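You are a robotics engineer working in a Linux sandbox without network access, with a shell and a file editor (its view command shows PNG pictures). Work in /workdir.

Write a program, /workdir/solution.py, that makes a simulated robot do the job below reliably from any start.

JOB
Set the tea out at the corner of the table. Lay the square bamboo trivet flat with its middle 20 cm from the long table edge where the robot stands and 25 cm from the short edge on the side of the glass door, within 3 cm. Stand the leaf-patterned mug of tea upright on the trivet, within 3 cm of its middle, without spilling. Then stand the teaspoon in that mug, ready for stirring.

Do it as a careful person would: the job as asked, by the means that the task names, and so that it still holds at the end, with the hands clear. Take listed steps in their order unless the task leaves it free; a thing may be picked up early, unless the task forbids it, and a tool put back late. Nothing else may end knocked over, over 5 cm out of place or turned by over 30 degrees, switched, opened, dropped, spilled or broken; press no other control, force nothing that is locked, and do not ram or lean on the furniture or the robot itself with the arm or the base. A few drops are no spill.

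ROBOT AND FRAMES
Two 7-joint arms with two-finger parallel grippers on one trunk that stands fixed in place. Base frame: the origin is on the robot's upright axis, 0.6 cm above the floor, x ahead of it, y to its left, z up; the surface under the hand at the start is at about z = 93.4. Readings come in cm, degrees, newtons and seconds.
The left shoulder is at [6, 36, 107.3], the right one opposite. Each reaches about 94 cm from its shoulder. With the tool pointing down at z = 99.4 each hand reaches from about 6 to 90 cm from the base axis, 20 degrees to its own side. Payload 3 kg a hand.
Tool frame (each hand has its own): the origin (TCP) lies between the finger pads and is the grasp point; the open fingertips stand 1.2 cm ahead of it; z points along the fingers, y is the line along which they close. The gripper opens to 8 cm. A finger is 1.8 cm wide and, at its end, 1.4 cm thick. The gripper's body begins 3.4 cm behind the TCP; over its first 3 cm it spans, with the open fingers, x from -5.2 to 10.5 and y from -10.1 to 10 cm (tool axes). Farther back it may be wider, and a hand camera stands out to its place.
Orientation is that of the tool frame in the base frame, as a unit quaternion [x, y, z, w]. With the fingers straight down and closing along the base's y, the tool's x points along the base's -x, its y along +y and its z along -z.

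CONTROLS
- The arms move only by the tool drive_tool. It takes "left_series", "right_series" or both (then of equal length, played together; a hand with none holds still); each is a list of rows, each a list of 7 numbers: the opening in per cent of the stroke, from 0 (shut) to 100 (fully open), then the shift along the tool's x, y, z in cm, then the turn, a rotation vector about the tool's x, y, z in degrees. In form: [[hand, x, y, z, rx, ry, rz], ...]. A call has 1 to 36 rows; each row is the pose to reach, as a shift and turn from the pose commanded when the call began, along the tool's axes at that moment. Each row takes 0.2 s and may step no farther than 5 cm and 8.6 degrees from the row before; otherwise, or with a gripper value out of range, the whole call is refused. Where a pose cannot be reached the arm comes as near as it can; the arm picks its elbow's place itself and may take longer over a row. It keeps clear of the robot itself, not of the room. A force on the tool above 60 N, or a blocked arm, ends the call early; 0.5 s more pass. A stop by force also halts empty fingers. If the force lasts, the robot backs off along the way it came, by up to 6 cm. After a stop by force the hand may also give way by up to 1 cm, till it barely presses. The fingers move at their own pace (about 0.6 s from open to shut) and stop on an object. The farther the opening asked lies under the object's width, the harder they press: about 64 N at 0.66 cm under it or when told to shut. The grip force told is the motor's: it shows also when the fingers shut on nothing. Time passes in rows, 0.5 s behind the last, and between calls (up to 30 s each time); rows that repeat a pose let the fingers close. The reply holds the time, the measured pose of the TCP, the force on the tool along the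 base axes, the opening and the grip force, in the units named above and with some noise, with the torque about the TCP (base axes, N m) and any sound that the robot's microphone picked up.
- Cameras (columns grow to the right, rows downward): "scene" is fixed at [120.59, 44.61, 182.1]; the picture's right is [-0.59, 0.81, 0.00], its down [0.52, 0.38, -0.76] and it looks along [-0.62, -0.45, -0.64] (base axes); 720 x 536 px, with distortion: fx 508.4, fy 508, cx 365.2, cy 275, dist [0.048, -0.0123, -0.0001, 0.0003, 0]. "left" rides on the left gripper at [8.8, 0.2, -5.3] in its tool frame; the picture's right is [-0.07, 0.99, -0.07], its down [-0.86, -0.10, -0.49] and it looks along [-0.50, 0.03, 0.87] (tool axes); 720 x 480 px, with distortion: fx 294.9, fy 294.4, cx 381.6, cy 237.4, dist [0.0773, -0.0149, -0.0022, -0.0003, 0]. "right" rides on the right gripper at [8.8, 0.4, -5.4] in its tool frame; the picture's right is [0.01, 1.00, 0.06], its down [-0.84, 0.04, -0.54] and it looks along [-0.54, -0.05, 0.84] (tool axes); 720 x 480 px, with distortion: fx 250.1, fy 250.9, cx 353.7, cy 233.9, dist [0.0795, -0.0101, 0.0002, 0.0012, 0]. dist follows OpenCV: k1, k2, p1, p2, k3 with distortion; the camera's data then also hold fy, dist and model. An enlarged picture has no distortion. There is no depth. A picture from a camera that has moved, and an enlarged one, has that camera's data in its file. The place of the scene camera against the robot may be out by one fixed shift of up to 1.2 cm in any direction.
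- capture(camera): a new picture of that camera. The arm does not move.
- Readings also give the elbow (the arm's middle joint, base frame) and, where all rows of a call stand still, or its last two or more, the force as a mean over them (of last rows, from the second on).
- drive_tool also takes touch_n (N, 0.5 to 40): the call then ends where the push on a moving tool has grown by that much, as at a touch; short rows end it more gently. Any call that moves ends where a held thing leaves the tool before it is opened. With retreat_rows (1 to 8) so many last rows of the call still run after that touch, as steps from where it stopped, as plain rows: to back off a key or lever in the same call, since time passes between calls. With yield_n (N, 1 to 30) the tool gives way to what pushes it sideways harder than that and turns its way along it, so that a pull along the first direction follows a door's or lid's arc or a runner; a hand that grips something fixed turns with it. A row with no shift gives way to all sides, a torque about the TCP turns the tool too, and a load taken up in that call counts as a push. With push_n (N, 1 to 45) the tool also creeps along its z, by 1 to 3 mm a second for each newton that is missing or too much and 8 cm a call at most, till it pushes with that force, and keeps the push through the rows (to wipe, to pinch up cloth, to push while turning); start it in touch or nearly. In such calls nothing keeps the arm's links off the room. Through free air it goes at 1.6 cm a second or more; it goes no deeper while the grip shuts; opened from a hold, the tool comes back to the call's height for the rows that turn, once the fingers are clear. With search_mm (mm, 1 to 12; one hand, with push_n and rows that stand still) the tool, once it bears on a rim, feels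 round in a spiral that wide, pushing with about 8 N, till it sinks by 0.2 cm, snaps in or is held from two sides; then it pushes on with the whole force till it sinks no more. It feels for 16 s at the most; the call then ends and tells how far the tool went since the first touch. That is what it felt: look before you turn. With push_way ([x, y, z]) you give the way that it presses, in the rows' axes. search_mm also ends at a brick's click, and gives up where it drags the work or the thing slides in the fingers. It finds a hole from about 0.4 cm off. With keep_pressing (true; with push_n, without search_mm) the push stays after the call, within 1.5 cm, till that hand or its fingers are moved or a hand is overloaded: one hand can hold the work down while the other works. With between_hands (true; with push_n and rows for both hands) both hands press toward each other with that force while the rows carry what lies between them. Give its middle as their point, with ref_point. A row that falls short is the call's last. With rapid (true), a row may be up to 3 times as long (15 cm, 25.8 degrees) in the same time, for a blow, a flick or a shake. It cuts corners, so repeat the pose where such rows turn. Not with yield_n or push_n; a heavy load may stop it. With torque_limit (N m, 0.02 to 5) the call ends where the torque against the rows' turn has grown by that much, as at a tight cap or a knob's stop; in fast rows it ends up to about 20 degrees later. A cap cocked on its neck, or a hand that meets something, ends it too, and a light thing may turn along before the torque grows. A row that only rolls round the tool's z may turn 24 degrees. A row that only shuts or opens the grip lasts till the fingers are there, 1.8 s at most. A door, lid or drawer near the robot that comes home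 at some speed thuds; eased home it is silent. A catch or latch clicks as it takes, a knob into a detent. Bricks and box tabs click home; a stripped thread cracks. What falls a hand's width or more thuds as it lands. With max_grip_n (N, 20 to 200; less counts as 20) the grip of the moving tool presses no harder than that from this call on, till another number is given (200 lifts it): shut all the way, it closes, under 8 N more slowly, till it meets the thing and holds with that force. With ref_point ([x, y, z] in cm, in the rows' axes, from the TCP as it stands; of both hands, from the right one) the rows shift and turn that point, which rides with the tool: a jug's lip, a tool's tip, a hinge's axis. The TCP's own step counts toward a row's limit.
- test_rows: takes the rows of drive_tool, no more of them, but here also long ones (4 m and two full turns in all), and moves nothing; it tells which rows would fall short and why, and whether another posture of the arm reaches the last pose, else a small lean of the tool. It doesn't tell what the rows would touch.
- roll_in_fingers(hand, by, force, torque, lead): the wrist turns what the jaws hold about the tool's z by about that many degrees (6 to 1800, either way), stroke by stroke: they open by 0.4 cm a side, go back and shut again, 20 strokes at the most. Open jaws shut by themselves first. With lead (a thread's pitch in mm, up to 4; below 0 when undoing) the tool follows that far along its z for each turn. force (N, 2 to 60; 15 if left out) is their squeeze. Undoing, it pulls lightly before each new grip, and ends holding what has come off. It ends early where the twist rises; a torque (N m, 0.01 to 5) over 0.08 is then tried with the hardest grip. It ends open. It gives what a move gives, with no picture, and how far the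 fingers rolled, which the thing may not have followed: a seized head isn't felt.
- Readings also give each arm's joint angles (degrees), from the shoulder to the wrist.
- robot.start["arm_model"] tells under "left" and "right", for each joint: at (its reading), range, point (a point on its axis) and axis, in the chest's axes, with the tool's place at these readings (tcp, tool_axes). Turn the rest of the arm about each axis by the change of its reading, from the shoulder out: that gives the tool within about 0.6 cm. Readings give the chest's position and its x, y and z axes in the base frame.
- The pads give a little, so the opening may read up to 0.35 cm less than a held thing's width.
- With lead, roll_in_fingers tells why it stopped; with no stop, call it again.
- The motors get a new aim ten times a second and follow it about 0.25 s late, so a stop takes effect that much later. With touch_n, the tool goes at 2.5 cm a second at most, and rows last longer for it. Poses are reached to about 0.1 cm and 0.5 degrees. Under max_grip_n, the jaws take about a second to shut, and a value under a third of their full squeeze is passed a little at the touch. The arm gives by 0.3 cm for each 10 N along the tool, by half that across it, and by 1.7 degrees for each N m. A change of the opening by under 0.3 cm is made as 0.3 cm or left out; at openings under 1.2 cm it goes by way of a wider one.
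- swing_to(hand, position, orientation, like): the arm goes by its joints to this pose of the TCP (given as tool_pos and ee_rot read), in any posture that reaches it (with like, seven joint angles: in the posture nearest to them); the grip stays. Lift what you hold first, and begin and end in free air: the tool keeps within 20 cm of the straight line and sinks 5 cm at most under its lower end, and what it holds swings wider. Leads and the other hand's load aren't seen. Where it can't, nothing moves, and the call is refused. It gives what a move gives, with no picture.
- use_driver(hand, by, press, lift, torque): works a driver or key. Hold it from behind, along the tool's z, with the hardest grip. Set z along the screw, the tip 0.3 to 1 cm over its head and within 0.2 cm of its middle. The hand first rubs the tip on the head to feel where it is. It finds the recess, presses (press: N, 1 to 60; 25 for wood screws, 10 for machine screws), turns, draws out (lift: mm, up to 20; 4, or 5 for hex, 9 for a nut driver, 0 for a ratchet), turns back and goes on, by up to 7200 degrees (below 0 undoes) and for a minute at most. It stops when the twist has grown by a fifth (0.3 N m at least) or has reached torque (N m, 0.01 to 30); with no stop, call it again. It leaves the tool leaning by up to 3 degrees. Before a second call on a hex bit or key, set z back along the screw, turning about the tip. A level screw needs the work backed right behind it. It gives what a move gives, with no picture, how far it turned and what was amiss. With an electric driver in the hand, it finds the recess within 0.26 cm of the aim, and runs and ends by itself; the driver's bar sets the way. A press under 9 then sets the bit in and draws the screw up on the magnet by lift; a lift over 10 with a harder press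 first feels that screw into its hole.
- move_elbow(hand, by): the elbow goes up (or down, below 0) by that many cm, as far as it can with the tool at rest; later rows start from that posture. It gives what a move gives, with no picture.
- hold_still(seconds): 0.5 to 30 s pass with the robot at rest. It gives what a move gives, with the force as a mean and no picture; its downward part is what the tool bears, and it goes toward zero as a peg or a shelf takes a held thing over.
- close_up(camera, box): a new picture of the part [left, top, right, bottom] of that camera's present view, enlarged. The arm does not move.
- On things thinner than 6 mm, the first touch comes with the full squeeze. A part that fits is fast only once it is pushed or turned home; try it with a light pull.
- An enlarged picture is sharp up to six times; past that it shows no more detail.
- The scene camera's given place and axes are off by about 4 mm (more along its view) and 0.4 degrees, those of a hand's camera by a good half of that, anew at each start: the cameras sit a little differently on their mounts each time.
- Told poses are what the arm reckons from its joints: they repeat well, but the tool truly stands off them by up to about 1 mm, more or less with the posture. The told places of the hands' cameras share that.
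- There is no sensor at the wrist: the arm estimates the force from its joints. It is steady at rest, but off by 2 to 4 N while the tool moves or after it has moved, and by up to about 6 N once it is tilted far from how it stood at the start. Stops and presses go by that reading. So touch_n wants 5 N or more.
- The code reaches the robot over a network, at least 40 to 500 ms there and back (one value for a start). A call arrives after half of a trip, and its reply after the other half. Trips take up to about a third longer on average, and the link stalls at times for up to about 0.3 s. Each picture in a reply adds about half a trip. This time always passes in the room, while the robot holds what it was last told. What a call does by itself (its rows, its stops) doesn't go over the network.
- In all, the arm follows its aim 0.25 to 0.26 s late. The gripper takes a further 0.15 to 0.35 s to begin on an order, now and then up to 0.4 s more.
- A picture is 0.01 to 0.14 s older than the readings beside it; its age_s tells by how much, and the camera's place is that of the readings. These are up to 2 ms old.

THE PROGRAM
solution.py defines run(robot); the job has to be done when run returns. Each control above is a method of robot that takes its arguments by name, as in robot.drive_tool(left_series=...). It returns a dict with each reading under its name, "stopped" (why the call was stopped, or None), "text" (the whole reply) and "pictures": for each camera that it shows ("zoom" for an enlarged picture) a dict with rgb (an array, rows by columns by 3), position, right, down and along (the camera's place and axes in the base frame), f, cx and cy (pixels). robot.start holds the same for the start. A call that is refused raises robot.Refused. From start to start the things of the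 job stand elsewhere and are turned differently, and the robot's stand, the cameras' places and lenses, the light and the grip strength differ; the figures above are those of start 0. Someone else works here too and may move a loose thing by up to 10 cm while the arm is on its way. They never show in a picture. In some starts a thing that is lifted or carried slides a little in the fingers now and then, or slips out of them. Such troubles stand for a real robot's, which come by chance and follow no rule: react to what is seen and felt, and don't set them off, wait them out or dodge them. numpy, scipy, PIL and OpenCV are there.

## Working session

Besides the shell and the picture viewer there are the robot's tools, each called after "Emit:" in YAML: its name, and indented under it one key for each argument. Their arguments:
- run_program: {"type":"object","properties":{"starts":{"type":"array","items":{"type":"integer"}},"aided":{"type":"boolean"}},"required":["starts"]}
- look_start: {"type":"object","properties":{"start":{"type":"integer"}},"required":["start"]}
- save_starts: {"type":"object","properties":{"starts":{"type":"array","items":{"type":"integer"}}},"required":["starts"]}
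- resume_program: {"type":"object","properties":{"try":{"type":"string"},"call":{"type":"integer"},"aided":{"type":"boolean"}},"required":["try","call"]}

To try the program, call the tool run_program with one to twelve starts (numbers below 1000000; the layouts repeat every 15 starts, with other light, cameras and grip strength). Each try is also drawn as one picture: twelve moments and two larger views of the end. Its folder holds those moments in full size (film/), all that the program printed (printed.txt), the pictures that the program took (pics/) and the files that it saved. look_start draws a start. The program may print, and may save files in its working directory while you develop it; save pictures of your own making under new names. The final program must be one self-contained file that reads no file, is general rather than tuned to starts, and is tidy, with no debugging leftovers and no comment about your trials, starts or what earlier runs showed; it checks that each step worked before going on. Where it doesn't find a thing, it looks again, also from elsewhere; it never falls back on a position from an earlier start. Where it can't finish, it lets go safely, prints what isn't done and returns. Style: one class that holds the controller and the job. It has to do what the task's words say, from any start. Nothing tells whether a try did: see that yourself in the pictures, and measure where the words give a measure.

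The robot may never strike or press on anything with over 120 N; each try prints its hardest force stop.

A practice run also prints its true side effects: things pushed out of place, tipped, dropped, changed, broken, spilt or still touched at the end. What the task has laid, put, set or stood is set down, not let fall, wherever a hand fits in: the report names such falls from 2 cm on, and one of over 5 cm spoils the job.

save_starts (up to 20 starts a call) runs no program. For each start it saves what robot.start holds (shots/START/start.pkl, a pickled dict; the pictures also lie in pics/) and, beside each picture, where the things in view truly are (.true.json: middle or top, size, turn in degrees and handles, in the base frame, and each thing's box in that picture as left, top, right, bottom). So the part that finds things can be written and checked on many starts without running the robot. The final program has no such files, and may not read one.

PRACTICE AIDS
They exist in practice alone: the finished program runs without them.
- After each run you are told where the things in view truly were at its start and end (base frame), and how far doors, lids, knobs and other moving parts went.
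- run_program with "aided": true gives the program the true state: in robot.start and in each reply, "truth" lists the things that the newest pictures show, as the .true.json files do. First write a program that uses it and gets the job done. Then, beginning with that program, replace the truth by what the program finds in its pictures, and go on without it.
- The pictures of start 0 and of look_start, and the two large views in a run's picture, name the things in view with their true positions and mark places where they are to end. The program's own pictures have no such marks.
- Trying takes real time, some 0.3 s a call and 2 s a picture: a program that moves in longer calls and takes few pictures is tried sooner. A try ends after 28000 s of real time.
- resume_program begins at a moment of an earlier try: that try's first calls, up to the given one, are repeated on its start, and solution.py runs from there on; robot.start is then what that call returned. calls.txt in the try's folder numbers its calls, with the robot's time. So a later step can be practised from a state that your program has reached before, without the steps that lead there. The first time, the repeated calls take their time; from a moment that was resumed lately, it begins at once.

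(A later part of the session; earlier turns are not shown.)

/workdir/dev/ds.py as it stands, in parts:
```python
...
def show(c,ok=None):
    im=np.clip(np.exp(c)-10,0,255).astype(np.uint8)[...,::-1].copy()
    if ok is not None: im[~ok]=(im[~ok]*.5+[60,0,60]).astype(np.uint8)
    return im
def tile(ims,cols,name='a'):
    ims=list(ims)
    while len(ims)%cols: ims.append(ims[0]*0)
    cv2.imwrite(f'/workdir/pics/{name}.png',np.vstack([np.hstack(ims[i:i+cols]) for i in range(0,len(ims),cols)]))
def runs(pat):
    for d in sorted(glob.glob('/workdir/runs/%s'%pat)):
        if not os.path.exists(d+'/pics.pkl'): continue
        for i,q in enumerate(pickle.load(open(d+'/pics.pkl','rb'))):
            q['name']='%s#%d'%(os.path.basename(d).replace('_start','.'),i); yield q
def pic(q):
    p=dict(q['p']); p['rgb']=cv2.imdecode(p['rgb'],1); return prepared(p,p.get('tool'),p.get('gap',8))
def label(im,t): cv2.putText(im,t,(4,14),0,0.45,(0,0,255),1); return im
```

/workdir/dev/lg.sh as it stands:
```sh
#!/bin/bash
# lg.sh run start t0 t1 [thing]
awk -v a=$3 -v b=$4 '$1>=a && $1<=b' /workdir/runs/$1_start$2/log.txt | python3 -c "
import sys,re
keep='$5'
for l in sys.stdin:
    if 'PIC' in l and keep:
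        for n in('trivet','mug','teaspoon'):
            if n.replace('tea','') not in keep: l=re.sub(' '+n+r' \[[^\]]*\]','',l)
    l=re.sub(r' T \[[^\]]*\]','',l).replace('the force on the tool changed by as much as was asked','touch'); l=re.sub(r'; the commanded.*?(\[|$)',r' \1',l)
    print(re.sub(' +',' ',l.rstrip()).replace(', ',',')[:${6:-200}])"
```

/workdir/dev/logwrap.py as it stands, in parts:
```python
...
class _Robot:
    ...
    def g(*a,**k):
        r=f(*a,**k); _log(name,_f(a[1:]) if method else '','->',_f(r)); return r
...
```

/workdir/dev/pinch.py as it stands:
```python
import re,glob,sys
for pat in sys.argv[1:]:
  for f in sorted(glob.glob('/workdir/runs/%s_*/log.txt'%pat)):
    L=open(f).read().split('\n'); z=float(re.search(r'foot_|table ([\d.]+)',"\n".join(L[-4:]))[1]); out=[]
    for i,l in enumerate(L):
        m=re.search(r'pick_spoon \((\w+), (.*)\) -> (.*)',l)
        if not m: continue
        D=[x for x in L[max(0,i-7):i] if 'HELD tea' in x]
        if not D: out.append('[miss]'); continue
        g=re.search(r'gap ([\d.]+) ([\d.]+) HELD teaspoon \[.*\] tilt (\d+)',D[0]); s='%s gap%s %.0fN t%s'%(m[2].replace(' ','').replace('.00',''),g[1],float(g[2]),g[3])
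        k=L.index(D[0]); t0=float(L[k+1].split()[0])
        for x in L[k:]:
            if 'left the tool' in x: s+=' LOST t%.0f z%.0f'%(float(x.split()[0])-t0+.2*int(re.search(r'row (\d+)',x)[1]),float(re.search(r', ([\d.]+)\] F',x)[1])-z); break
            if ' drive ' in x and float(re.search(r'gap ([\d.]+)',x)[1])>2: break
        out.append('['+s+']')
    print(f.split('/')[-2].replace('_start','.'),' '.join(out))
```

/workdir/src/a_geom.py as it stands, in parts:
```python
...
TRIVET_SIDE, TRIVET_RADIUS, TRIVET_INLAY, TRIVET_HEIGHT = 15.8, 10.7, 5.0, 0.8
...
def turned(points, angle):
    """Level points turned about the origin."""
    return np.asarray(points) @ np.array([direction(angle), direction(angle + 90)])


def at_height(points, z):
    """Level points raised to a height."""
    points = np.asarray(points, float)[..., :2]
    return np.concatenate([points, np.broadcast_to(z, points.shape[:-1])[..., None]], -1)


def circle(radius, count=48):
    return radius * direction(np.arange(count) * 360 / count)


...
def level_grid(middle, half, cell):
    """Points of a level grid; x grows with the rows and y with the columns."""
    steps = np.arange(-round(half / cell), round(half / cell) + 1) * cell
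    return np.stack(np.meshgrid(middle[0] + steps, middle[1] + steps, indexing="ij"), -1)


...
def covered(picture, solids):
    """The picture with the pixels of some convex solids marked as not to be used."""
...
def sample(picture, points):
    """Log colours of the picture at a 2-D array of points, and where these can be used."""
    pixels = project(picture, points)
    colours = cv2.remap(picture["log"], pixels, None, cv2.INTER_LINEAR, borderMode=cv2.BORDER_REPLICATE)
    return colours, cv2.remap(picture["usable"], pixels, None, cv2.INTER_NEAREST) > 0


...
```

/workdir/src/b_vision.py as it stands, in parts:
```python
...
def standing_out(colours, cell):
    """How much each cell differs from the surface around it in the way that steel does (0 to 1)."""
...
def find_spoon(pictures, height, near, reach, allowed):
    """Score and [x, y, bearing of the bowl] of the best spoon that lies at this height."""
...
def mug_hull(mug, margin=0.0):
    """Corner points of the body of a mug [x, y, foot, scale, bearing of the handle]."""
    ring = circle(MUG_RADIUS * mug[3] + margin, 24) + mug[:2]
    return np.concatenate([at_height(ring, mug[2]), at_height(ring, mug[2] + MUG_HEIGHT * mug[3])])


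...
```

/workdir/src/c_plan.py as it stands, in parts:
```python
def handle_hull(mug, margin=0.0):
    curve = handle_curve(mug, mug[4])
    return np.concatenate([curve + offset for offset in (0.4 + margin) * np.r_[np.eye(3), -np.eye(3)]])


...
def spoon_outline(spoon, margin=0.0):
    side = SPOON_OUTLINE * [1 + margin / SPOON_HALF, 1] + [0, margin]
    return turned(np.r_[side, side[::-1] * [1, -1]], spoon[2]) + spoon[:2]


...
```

```bash
cd /workdir && python3 dev/ev.py 021; python3 dev/pinch.py 021; dev/lg.sh 021 57 150 400 teaspoon 170 | cut -c1-190 | grep -v "drive l .3[56].*,4[78]" | head -120
```

```text
39 MISS@70.2 shift_spoon shift_spoon slide_trivet carry_mug dip:True
45 slide_trivet slide_trivet carry_mug carry_mug shift_spoon dip:True
46 slide_trivet carry_mug shift_spoon dip:True
52 shift_spoon slide_trivet carry_mug dip:True
53 MISS@64.0 shift_spoon shift_spoon slide_trivet carry_mug dip:True
54 MISS@70.7 shift_spoon shift_spoon slide_trivet carry_mug dip:True
55 shift_spoon slide_trivet carry_mug dip:True
56 carry_mug shift_mug slide_trivet carry_mug MISS@171.8 dip:False dip:True
57 slide_trivet carry_mug carry_mug [170.6 : the held thing left the tool; ] dip:False MISS@195.5 dip:False [225.1 ): the held thing left the tool;] dip:False shift_spoon [294.6 : the held thing left the tool; ] dip:False
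58 slide_trivet carry_mug shift_spoon dip:True
59 slide_trivet carry_mug dip:True
60 slide_trivet carry_mug shift_spoon dip:True
021.39 [miss] [(-2,0,0) gap0.63 44N t0] [(-4.90,0,35) gap0.73 44N t1]
021.45 [(-2,0,0) gap0.61 48N t0] [(-4.90,0,35) gap0.74 48N t0]
021.46 [(-2,0,0) gap0.63 54N t3] [(-4.90,0,35) gap0.73 54N t0]
021.52 [(-2,0,0) gap0.65 28N t0] [(-4.90,0,35) gap0.8 28N t0]
021.53 [miss] [(-2,0,0) gap0.65 30N t0] [(-4.90,0,35) gap0.78 30N t0]
021.54 [miss] [(-2,180,0) gap0.63 30N t12] [(-4.90,0,35) gap0.73 30N t13]
021.55 [(-2,0,0) gap0.67 50N t4] [(-4.90,0,35) gap0.77 50N t4]
021.56 [miss] [miss]
021.57 [(-4.90,0,35) gap0.74 63N t1 LOST t3 z10] [miss] [(-4.90,0,35) gap0.7 62N t13 LOST t6 z21] [(-2,0,0) gap0.55 63N t12] [(-4.90,0,35) gap0.74 63N t0 LOST t9 z25]
021.58 [(-2,0,0) gap0.64 30N t0] [(-4.90,0,35) gap0.8 30N t0]
021.59 [(-4.90,0,35) gap0.78 31N t1]
021.60 [(-2,0,0) gap0.62 45N t3] [(-4.90,0,35) gap0.74 46N t2]
 151.0 carry_mug ([ 41.72 -20.12]) -> None
 151.0 #77 drive r [47.63,-17.46,117.48] F [-2.9,0.2,0.4] gap 8.0 0.1
 152.9 #78 PIC21 right close_views teaspoon [60.9,-4.1,94.2,119.0,0.0,93.5,94.9]
 152.9 find_mug -> (0.98,[ 41.95 -20.27 1.01])
 152.9 find_handle -> 70
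 152.9 #79 drive r [47.65,-17.47,118.27] F [-0.8,0.4,2.3] gap 8.0 0.1
 154.6 #80 PIC22 right close_views teaspoon [60.9,-4.1,94.2,119.0,0.0,93.5,94.9]
 154.6 find_trivet -> (0.83,[ 41.72 -20.12 75. ])
 154.6 stand_mug () -> None
 154.6 #81 drive r [63.99,-2.09,113.39] F [-1.2,0.7,0.1] gap 8.0 0.0
 157.3 #82 PIC23 right close_views teaspoon [60.9,-4.1,94.2,119.0,0.0,93.5,94.9]
 157.3 find_spoon -> (0.71,[ 60.95 -3.93 120.1 ])
 157.3 plan_dip () -> (right,15)
 157.3 #85 drive r [63.4,-8.08,103.95] F [-2.1,1.3,2.5] gap 3.43 0.1
 162.7 #86 PIC24 right still_there teaspoon [60.9,-4.1,94.2,119.0,0.0,93.5,94.9]
 162.7 find_spoon -> (0.76,[ 60.96 -4.05 119.05])
 162.7 still_there (spoon,right) -> True
 162.7 #87 drive r [63.31,-8.36,96.92] F [-1.3,0.1,0.9] gap 3.43 0.1
 165.0 #88 drive r [63.34,-8.36,95.02] F [-1.0,0.6,3.5] gap 3.43 0.1 ['touch_n']
 167.3 feel (right,[ 63.34 -8.34 94.93 119.05 35. 0. ]) -> False
 167.3 #89 drive r [63.37,-8.37,95.02] F [-2.1,1.7,3.5] gap 0.74 62.8 HELD teaspoon [ 3.6 -0.1 3.5] tilt 1 foot -0.0
 169.1 #90 drive r [63.32,-8.39,96.45] F [-1.5,0.1,0.4] gap 0.74 63.0 HELD teaspoon [ 3.6 -0. 3.5] tilt 1 foot 1.4
 170.6 pick_spoon (right,(-4.90,0,35.00)) -> [ 63.35 -8.36 94.99 119. 34.86 -0.02]
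 170.6 #91 PIC25 right dip_spoon teaspoon [60.9,-4.1,95.6,119.0,1.0,94.9,96.3]
 170.6 find_held_spoon -> 0.72
 170.6 #92 drive r [63.13,-5.55,103.75] F [-1.1,-0.7,1.4] gap 0.0 45.1 STOP stopped in row 9 (right hand): the held thing left the tool
 173.1 #93 drive r [63.14,-5.6,103.79] F [-1.4,-1.2,0.5] gap 2.61 0.1
 174.8 #94 drive r [63.11,-5.58,109.79] F [-1.6,-1.7,0.5] gap 2.61 0.0
 176.7 dip_spoon (right,15) -> False
 176.7 #95 drive r [65.86,-4.03,113.45] F [-2.5,-0.5,2.5] gap 8.0 0.0
 180.4 #96 PIC26 right close_views teaspoon [62.4,-5.1,94.2,125.0,0.0,93.5,94.9]
 180.4 find_spoon -> (0.73,[ 62.26 -4.72 125.63])
 180.4 plan_dip () -> (right,15)
 180.4 #99 drive r [65.13,-8.72,103.89] F [-2.0,1.2,1.2] gap 3.43 0.0
 185.6 #100 PIC27 right still_there teaspoon [62.4,-5.1,94.2,125.0,0.0,93.5,94.9]
 185.6 find_spoon -> (0.75,[ 62.5 -5.09 124.43])
 185.6 still_there (spoon,right) -> True
 185.6 #101 drive r [65.26,-9.15,96.97] F [-1.7,0.1,3.6] gap 3.43 0.0
 187.8 #102 drive r [65.27,-9.13,95.02] F [-1.7,0.8,2.7] gap 3.43 0.1 ['touch_n']
 190.0 feel (right,[ 65.27 -9.13 94.93 124.43 35. 0. ]) -> False
 190.0 #103 drive r [65.27,-9.18,95.01] F [-3.2,-1.4,4.1] gap 0.0 47.0
 191.7 #104 drive r [65.23,-9.3,95.03] F [-4.4,-3.0,4.1] gap 2.57 0.0
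 193.6 #105 drive r [65.24,-9.15,100.95] F [-0.4,0.5,1.3] gap 2.61 0.0
 195.5 pick_spoon (right,(-4.90,0,35.00)) -> None
 195.5 dip_spoon (right,15) -> False
 195.5 #106 drive r [65.31,-3.59,113.5] F [-1.1,0.0,0.4] gap 8.0 0.1
 199.9 #107 PIC28 right close_views teaspoon [64.7,4.2,94.2,120.0,13.0,93.1,95.2]
 199.9 find_spoon -> (0.76,[ 64.84 4.47 120.63])
 199.9 #108 drive r [36.01,-47.92,128.06] F [-2.1,1.4,1.4] gap 8.0 0.0
 204.3 #109 drive l [64.51,4.6,113.58] F [-2.2,-0.1,1.3] gap 8.0 0.1
 208.2 #110 PIC29 left close_views teaspoon [64.7,4.2,94.2,120.0,13.0,93.1,95.2]
 208.2 find_spoon -> (0.73,[ 64.55 4.55 120.48])
 212.6 plan_dip () -> (right,15)
 212.6 #114 drive r [67.01,0.45,103.92] F [-1.6,0.8,1.5] gap 3.39 0.0
 217.3 #115 PIC30 right still_there teaspoon [64.7,4.2,94.2,120.0,13.0,93.1,95.2]
 217.3 find_spoon -> (0.73,[ 64.79 4.24 120.56])
 217.3 still_there (spoon,right) -> True
 217.3 #116 drive r [67.2,0.06,96.95] F [-1.2,-0.3,2.2] gap 3.39 0.1
 219.4 #117 drive r [67.31,0.01,95.03] F [-1.6,0.8,4.1] gap 3.39 0.1 ['touch_n']
 221.7 feel (right,[ 67.28 0.02 94.93 120.56 35. 0. ]) -> False
 221.7 #118 drive r [67.33,-0.01,95.03] F [-1.5,-1.2,3.9] gap 0.7 62.5 HELD teaspoon [ 3.6 -0.1 3.5] tilt 13 foot -0.4
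 223.6 #119 drive r [67.26,0.0,96.37] F [-0.2,0.2,-0.2] gap 0.7 63.1 HELD teaspoon [ 3.6 -0.2 3.6] tilt 13 foot 1.0
 225.1 pick_spoon (right,(-4.90,0,35.00)) -> [ 67.31 0.01 94.99 120.55 34.93 -0.04]
 225.1 #120 PIC31 right dip_spoon teaspoon [64.6,4.2,95.6,120.0,13.0,94.5,96.6]
 225.1 find_held_spoon -> 0.69
 225.1 #121 drive r [63.3,8.2,114.05] F [-2.1,-2.3,0.2] gap 0.0 48.0 STOP stopped in row 20 (right hand): the held thing left the tool
 230.3 #122 drive r [63.29,8.21,114.06] F [-1.6,-2.3,0.1] gap 2.61 0.1
 232.1 #123 drive r [63.27,8.16,120.04] F [-1.7,-2.3,0.1] gap 2.61 0.0
 234.0 dip_spoon (right,15) -> False
 234.0 #124 drive r [36.04,-48.07,127.96] F [-0.9,0.0,1.1] gap 2.61 0.0
 238.2 #125 drive l [66.11,6.85,113.51] F [-1.1,-0.2,0.1] gap 8.0 0.1
 241.9 #126 PIC32 left close_views teaspoon [73.0,3.8,94.2,118.0,13.0,93.1,95.2]
 241.9 find_spoon -> (0.70,[ 72.73 4.28 118.19])
 241.9 #127 drive l [69.33,5.98,113.51] F [-2.2,-0.8,-1.6] gap 8.0 0.1
 244.3 #128 PIC33 left close_views teaspoon [73.0,3.8,94.2,118.0,13.0,93.1,95.2]
 244.3 find_spoon -> (0.72,[ 72.66 4.28 118.53])
 244.3 plan_dip () -> None
 244.3 #129 drive l [69.18,5.96,113.55] F [-0.9,-0.9,-2.0] gap 8.0 0.0
 246.3 #130 PIC34 left close_views teaspoon [73.0,3.8,94.2,118.0,13.0,93.1,95.2]
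 246.3 find_spoon -> (0.72,[ 72.74 4.2 118.33])
 246.3 plan_shift ([ 41.72 -20.12]) -> (left,(-2.00,0,0),[67. 9. 78.33],[66.6 7.04 94.63 78.33 0. 0. ])
 246.3 #133 drive l [73.77,2.48,103.56] F [0.0,0.9,-1.1] gap 3.35 0.0
 253.4 #134 PIC35 left still_there teaspoon [73.0,3.8,94.2,118.0,13.0,93.1,95.2]
 253.4 find_spoon -> (0.72,[ 73.07 4.21 118.22])
 253.4 still_there (spoon,left) -> True
 253.4 #135 drive l [74.0,2.52,96.62] F [-0.3,-0.1,1.3] gap 3.35 0.0
 255.6 #136 drive l [73.98,2.44,94.72] F [-2.0,0.4,3.5] gap 3.39 0.5 ['touch_n']
 257.9 feel (left,[ 74.01 2.45 94.63 118.22 0. 0. ]) -> False
 257.9 #137 drive l [73.93,2.39,94.72] F [-2.8,-1.0,2.9] gap 0.55 63.0 HELD teaspoon [1.7 0.1 0.5] tilt 12 foot -0.3
 259.6 #138 drive l [74.03,2.46,96.08] F [-0.7,-1.3,-1.4] gap 0.51 62.9 HELD teaspoon [1.6 0. 1. ] tilt 18 foot -0.5
 261.1 pick_spoon (left,(-2.00,0,0)) -> [ 73.97 2.42 94.69 118.22 0.01 -0.02]
 261.1 #139 drive l [66.62,7.03,96.07] F [-1.5,-2.0,0.0] gap 0.51 62.9 HELD teaspoon [1.6 0.1 1. ] tilt 18 foot -0.5
 263.4 #140 drive l [66.66,6.99,95.72] F [-0.6,-1.4,-0.7] gap 0.51 62.8 HELD teaspoon [1.6 0. 0.8] tilt 18 foot -0.5 ['touch_n'] STOP stopped in row 5 (left hand): touch
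 265.1 #141 drive l [66.57,7.01,95.59] F [0.2,0.3,0.0] gap 0.51 62.8 HELD teaspoon [1.6 0.1 0.9] tilt 18 foot -0.6 ['touch_n'] STOP stopped in row 4 (left hand): touch
 266.7 feel (left,[66.61 7.04 94.69 78.36 -0.07 0.06]) -> True
 266.7 #142 drive l [66.57,7.0,95.54] F [0.2,0.4,-1.3] gap 2.61 0.1
 268.4 #143 drive l [66.6,7.09,101.61] F [-2.9,-1.0,0.3] gap 2.61 0.0
 270.3 #144 drive l [66.7,9.18,113.56] F [-1.8,-0.8,-0.4] gap 7.96 0.1
 274.4 #145 PIC36 left close_views teaspoon [67.1,8.5,94.2,75.0,0.0,93.5,94.9]
 274.4 find_spoon -> (0.70,[67.01 8.85 74.15])
 274.4 shift_spoon ([ 41.72 -20.12]) -> None
 274.4 #146 drive l [66.72,9.06,113.57] F [-1.6,-0.4,0.0] gap 7.96 0.2
 276.4 #147 PIC37 left close_views teaspoon [67.1,8.5,94.2,75.0,0.0,93.5,94.9]
 276.4 find_spoon -> (0.71,[66.99 8.76 73.84])
 276.4 plan_dip () -> (left,-15)
 276.4 #150 drive l [65.64,4.08,104.01] F [-1.2,0.3,1.2] gap 3.43 0.1
 281.6 #151 PIC38 left still_there teaspoon [67.1,8.5,94.2,75.0,0.0,93.5,94.9]
 281.6 find_spoon -> (0.78,[67.31 8.63 75.1 ])
 281.6 still_there (spoon,left) -> True
 281.6 #152 drive l [66.03,3.91,96.97] F [-0.4,0.0,1.2] gap 3.43 0.1
 283.8 #153 drive l [66.01,3.91,95.01] F [-0.7,1.0,6.7] gap 3.43 0.3 ['touch_n']
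 286.1 feel (left,[66.05 3.89 94.93 75.1 35. 0. ]) -> False
 286.1 #154 drive l [65.98,3.86,95.01] F [-1.2,1.5,5.7] gap 0.74 63.0 HELD teaspoon [ 3.5 -0. 3.4] tilt 0 foot -0.0
 287.8 #155 drive l [66.06,3.92,96.4] F [0.1,-0.3,0.3] gap 0.74 63.0 HELD teaspoon [ 3.4 -0.1 3.4] tilt 0 foot 1.3
 289.3 pick_spoon (left,(-4.90,0,35.00)) -> [66.01 3.88 94.98 75.07 34.93 -0.06]
 289.3 #156 PIC39 left dip_spoon teaspoon [67.2,8.5,95.6,75.0,0.0,94.8,96.3]
 289.3 find_held_spoon -> 0.79
 289.3 #157 drive l [67.64,12.83,118.26] F [-1.5,-1.0,-2.0] gap 0.74 62.8 HELD teaspoon [ 3.4 -0. 3.4] tilt 73 foot 13.1
 294.6 #158 drive l [55.04,-3.73,118.47] F [-1.8,-0.4,-1.1] gap 0.0 43.1 STOP stopped in row 11 (left hand): the held thing left the tool ['heard: thud']
 297.3 #159 drive l [55.04,-3.73,118.47] F [-1.8,-1.0,-0.9] gap 2.61 0.1
```

```bash
cd /workdir && cat > dev/slips.py <<'E'
import re,glob,sys,numpy as np
for d in sorted(glob.glob('/workdir/runs/0*_start*')):
    if int(d.split('/')[-1][:3])<int(sys.argv[1]): continue
    try: L=open(d+'/log.txt').read().split('\n')
    except: continue
    prev=None; out=[]; held={'mug':0,'teaspoon':0}; lt=0
    for l in L:
        if ' drive ' not in l: continue
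        t=float(l.split()[0])
        m=re.search(r'HELD (\w+) \[([^\]]*)\] tilt (\d+)',l)
        if 'held thing left' in l: out.append('OUT-%s@%d'%(prev[0][:3] if prev else '?',t))
        if m:
            v=np.array(m[2].split(),float)
            if prev and prev[0]==m[1]:
                held[m[1]]+=t-lt
                if np.linalg.norm(v-prev[1])>0.42: out.append('%s%s t%d>%d@%d'%(m[1][:3],(v-prev[1]).round(1).tolist(),prev[2],int(m[3]),t))
            prev=(m[1],v,int(m[3]))
        else: prev=None
        lt=t
    if out: print(d.split('/')[-1],' '.join(out))
E
python3 dev/slips.py 8 | cut -c1-330; ls runs | wc -l; grep -h "find_sag" runs/021_start57/log.txt runs/020_start35/log.txt runs/020_start42/log.txt | tr -s ' ' | tr '\n' ';'
```

```text
009_start32 OUT-?@131 OUT-?@297
009_start36 OUT-?@295
009_start37 OUT-?@54
009_start42 OUT-?@362
010_start32 mug[0.0, -0.2, 0.4] t2>7@128 mug[-0.1, 0.4, -0.5] t7>1@131 OUT-mug@146
010_start36 mug[0.1, 0.1, 1.7] t1>0@18 mug[-0.1, 0.1, 1.7] t2>0@187
010_start37 mug[-0.0, 0.0, 1.7] t1>0@116 mug[-0.0, 0.0, 1.7] t1>0@154
010_start42 OUT-mug@19 OUT-mug@35
011_start13 mug[0.0, 0.0, 0.6] t1>1@79
012_start32 mug[0.2, 0.0, 0.9] t1>0@136
012_start35 OUT-tea@94 tea[-0.5, 0.0, 0.2] t176>172@130 OUT-tea@243
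012_start36 mug[0.1, 0.0, 1.0] t2>0@94
012_start37 OUT-tea@55
017_start34 OUT-tea@86 OUT-tea@211
017_start42 tea[-0.4, 0.0, 0.5] t1>8@173 OUT-tea@179
020_start35 OUT-tea@180 OUT-tea@203 OUT-tea@233
020_start42 OUT-tea@163 OUT-tea@203 tea[-0.3, 0.2, 0.3] t71>77@273
020_start45 mug[0.6, 0.0, 1.2] t1>0@120 OUT-tea@231
021_start45 mug[0.3, 0.3, 1.2] t1>2@102
021_start57 mug[0.7, 0.1, 1.0] t2>0@97 OUT-tea@170 OUT-tea@225 tea[-0.1, -0.1, 0.5] t12>18@259 OUT-tea@294
105
 95.7 find_sag -> (0.01, 0.20); 97.4 find_sag -> (0.01, 0.22); 102.9 find_sag -> (1.38, 1.67); 129.6 find_sag -> (-0.00, 0.03); 131.4 find_sag -> (-0.00, 0.04); 136.8 find_sag -> (0.23, 0.29); 140.8 find_sag -> (0.22, 0.27); 138.6 find_sag -> (-0.01, 0.04); 144.1 find_sag -> (-0.00, 0.05); 148.8 find_sag -> (-0.01, 0.05); 105.8 find_sag -> (0.00, 0.08); 107.8 find_sag -> (0.00, 0.10); 113.5 find_sag -> (0.13, 0.14); 119.2 find_sag -> (0.32, 0.32); 123.5 find_sag -> (0.45, 0.61); 125.5 find_sag -> (0.45, 0.60);
```

```bash
cd /workdir && dev/lg.sh 021 57 297 400 teaspoon 170 | cut -c1-150 | grep -v " drive " | head -50; cd dev; cat > v7.py <<'E'
from ds import *
ims=[]
Q=list(runs('021_start57'))[40:]
for q in Q:
    p=pic(q); b=q['belief']; g=level_grid((46,-17),16,.1); c,ok=sample(p,at_height(g,q['table']+1))
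    if ok.mean()<.5: continue
    pp=covered(p,[mug_hull(b['mug'],.5),]) 
    s,v=find_spoon([pp],q['table'],(46,-17),14,lambda g:np.ones(g.shape[:-1],bool))
    f=standing_out(c,.1)*ok
    ims.append(label(cv2.resize(np.vstack([show(c,ok),cv2.cvtColor((f*255).astype(np.uint8),cv2.COLOR_GRAY2BGR)]),(240,480)),'%s %.2f %s'%(q['name'][-3:],s,v.round())))
tile(ims[:12],6)
E
python3 v7.py
```

```text
 301.0 dip_spoon (left,-15) -> False
 309.4 #163 PIC40 right close_views teaspoon [49.1,-13.5,94.5,59.0,6.0,93.2,95.9]
 309.4 find_spoon -> (0.26,[ 49.37 -6.31 288.98])
 317.7 #166 PIC41 left close_views teaspoon [49.1,-13.5,94.5,59.0,6.0,93.2,95.9]
 317.7 find_spoon -> (0.29,[ 52.69 -12.87 105.01])
 321.3 #168 PIC42 left overview teaspoon [49.1,-13.5,94.5,59.0,6.0,93.2,95.9]
 323.5 #170 PIC43 left overview teaspoon [49.1,-13.5,94.5,59.0,6.0,93.2,95.9]
 326.4 #172 PIC44 right overview teaspoon [49.1,-13.5,94.5,59.0,6.0,93.2,95.9]
 328.7 #174 PIC45 right overview teaspoon [49.1,-13.5,94.5,59.0,6.0,93.2,95.9]
 328.7 #175 PIC46 scene inspect teaspoon [49.1,-13.5,94.5,59.0,6.0,93.2,95.9]
 328.7 find_spoon -> (0.37,[ 94.82 -40.59 7.69])
 342.9 #177 PIC47 left overview teaspoon [49.1,-13.5,94.5,59.0,6.0,93.2,95.9]
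 345.6 #179 PIC48 left overview teaspoon [49.1,-13.5,94.5,59.0,6.0,93.2,95.9]
 348.2 #181 PIC49 right overview teaspoon [49.1,-13.5,94.5,59.0,6.0,93.2,95.9]
 350.8 #183 PIC50 right overview teaspoon [49.1,-13.5,94.5,59.0,6.0,93.2,95.9]
 350.8 #184 PIC51 scene inspect teaspoon [49.1,-13.5,94.5,59.0,6.0,93.2,95.9]
 350.8 find_spoon -> (0.39,[ 70.6 55.29 279.39])
 366.1 #186 PIC52 left overview teaspoon [49.1,-13.5,94.5,59.0,6.0,93.2,95.9]
 368.6 #188 PIC53 left overview teaspoon [49.1,-13.5,94.5,59.0,6.0,93.2,95.9]
 372.0 #190 PIC54 right overview teaspoon [49.1,-13.5,94.5,59.0,6.0,93.2,95.9]
 374.4 #192 PIC55 right overview teaspoon [49.1,-13.5,94.5,59.0,6.0,93.2,95.9]
 374.4 #193 PIC56 scene inspect teaspoon [49.1,-13.5,94.5,59.0,6.0,93.2,95.9]
 374.4 find_spoon -> (0.31,[ 53.86 -4.87 247.57])
 391.9 table 93.53 goal [ 41.5 -20.07]
 391.9 #196 PIC57 scene end teaspoon [49.1,-13.5,94.5,59.0,6.0,93.2,95.9]
```

View /workdir/pics/a.png

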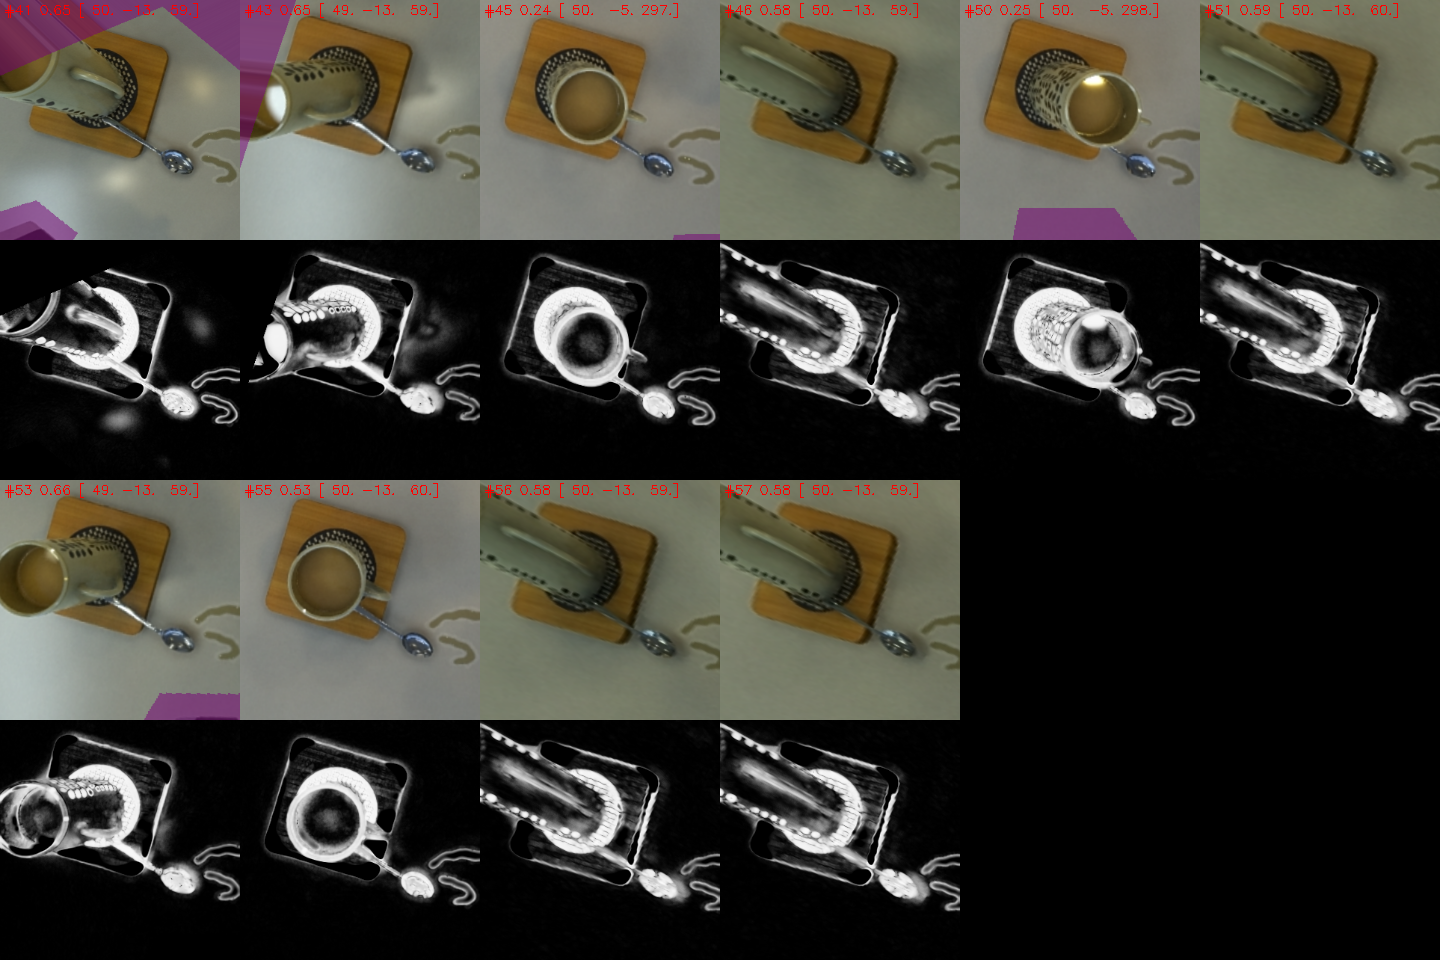

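```bash
cd /workdir/dev && cat e3.py; cat > e5.py <<'E'
from ds import *
# false spoon scores round the trivet with only the inlay covered
out=[]
for pat in sys.argv[1:]:
  for q in runs(pat+'_*'):
    b=q['belief']; T=q['T']
    if 'trivet' not in T or q['who'][-1] not in('close_views','overview','still_there','inspect','end') or b['mug'].ndim==0: continue
    p=pic(q); tr=T['trivet']
    solids=[at_height(circle(TRIVET_INLAY+.6)+tr[:2],q['table']+.8),mug_hull(b['mug'],1.2),handle_hull(b['mug'],1.2)] if 'handle_hull' in globals() else None
    if solids is None:
        exec(open('/workdir/src/c_plan.py').read()); solids=[at_height(circle(TRIVET_INLAY+.6)+tr[:2],q['table']+.8),mug_hull(b['mug'],1.2),handle_hull(b['mug'],1.2)]
    if 'teaspoon' in T: solids.append(at_height(spoon_outline(T['teaspoon'][[0,1,3]],1.0),q['table']+.7))
    s,v=find_spoon([covered(p,solids)],q['table'],tr,14,lambda g:turned(g-b['corner'][:2],-b['corner'][2]).min(-1)>.5)
    out.append((round(s,2),q['name'],q['who'][-1],(v[:2]-tr[:2]).round().tolist()))
out.sort(reverse=True); print(len(out)); print(*out[:14],sep='\n')
E
time python3 e5.py 021 020
```

```text
# spoon scores: true vs best false, on all run pictures
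from ds import *
exec(open('/workdir/src/c_plan.py').read())
from multiprocessing import Pool
cv2.setNumThreads(1)
def job(d):
    out=[]; Q=list(runs(os.path.basename(d))); co=Q[-1]['belief']['corner']; T={}; done=set()
    for q in Q[::-1]: T.update(q['T'])
    ok=lambda g:(turned(g[...,:2]-co[:2],-co[2]).min(-1)>0.5)&(np.minimum(*(distance(g,SHOULDER[h]) for h in HANDS))<102)
    for i,q in enumerate(Q):
        T.update(q['T'])
        if q['cam']=='scene': continue
        w=q['who']; wide=i==3
        close=(w[-1]=='still_there' and 'pick_spoon' in w) or (w[-1]=='close_views' and distance(q['p']['position'],q['belief']['spoon'])<22 and w[-3] in('shift_spoon','stand_spoon'))
        if not(wide or close) or T['teaspoon'][2]>q['table']+3: continue
        key=tuple((np.r_[q['p']['position'],T['teaspoon'][:2]]/3).round())
        if key in done: continue
        done.add(key)
        z=q['table']; m=np.r_[T['mug'][:2],T['mug'][5],1,T['mug'][3]+180]; sp=T['teaspoon'][[0,1,3]]
        P=[covered(pic(x),[mug_hull(m,1.2),handle_hull(m,1.2),at_height(trivet_outline(T['trivet'][3]+2)*1.2+T['trivet'][:2],z)]) for x in (Q[:4] if wide else [q])]
        vis=max(sample(p,at_height(spoon_outline(sp),z+.7)[None])[1].mean() for p in P)
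        s,v=find_spoon(P,z,sp,6,ok) if vis>0.85 else (None,sp)
        f,fv=find_spoon([covered(p,[at_height(spoon_outline(sp,2.5),z+.7)]) for p in P],z,*((WORK_MIDDLE,WORK_RADIUS) if wide else (q['belief']['spoon'],25)),ok)
        out.append((q['name'],w[-1],s,turned(v[:2]-sp[:2],-sp[2]),wrap(v[2]-sp[2]),f,fv))
    return out
if __name__=='__main__':
    D={d.split('start')[-1]:d for pat in sys.argv[1:] for d in sorted(glob.glob('/workdir/runs/%s_*'%pat))}
    R=sum(Pool(2).map(job,list(D.values())),[])
    for w in('overview','close_views','still_there'):
        r=[x for x in R if x[1]==w]; t=[x for x in r if x[2] is not None]
        print(w,len(t),'true pct',np.percentile([x[2] for x in t],[0,5,25,50]).round(2),[(x[0],round(x[2],2)) for x in sorted(t,key=lambda x:x[2])[:5]])
        e=np.array([[*x[3],x[4]] for x in t]); print('  err mean',e.mean(0).round(2),'p90',np.percentile(abs(e),90,0).round(2),'max',abs(e).max(0).round(2),[t[i][0] for i in abs(e).argmax(0)])
        print('  false',[(x[0],round(x[5],2),x[6][:2].round().tolist()) for x in sorted(r,key=lambda x:-x[5])[:6]])
546
(np.float64(0.55), '021.46#28', 'end', [12.0, 9.0])
(np.float64(0.45), '021.39#6', 'still_there', [-7.0, -5.0])
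(np.float64(0.44), '020.46#35', 'end', [11.0, 8.0])
(np.float64(0.43), '021.54#4', 'close_views', [-9.0, -2.0])
(np.float64(0.43), '021.53#7', 'close_views', [-1.0, -8.0])
(np.float64(0.42), '021.56#12', 'still_there', [-9.0, -0.0])
(np.float64(0.42), '021.54#9', 'close_views', [-10.0, -2.0])
(np.float64(0.42), '021.54#13', 'close_views', [-10.0, -2.0])
(np.float64(0.42), '020.39#11', 'close_views', [-13.0, -6.0])
(np.float64(0.41), '021.53#8', 'close_views', [-2.0, -9.0])
(np.float64(0.41), '020.39#6', 'still_there', [-7.0, -5.0])
(np.float64(0.4), '021.53#6', 'still_there', [-1.0, -9.0])
(np.float64(0.4), '021.53#10', 'close_views', [-2.0, -9.0])
(np.float64(0.39), '021.53#5', 'close_views', [-1.0, -8.0])
real	3m34.969s
user	3m33.930s
sys	0m0.749s
```

```bash
cd /workdir/dev && cat > v7.py <<'E'
from ds import *
exec(open('/workdir/src/c_plan.py').read())
ims=[]
for r,i in [('021_start46',28),('021_start39',6),('021_start54',4),('021_start53',7),('021_start56',12)]:
    q=list(runs(r))[i]; p=pic(q); b=q['belief']; T=q['T']; tr=T['trivet']
    solids=[at_height(circle(TRIVET_INLAY+.6)+tr[:2],q['table']+.8),mug_hull(b['mug'],1.2),handle_hull(b['mug'],1.2)]
    if 'teaspoon' in T: solids.append(at_height(spoon_outline(T['teaspoon'][[0,1,3]],1.0),q['table']+.7))
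    p=covered(p,solids)
    s,v=find_spoon([p],q['table'],tr,14,lambda g:turned(g-b['corner'][:2],-b['corner'][2]).min(-1)>.5)
    g=level_grid(tr,22,.15); c,ok=sample(p,at_height(g,q['table']+.7)); im=show(c,ok)
    cv2.polylines(im,[((spoon_outline(v,.4)-g[0,0])/.15)[:,::-1].astype(np.int32)],True,(0,255,0))
    ims.append(label(im,'%s %.2f'%(q['name'],s)))
tile(ims,5)
E
python3 v7.py
```

```text
(no output)
```

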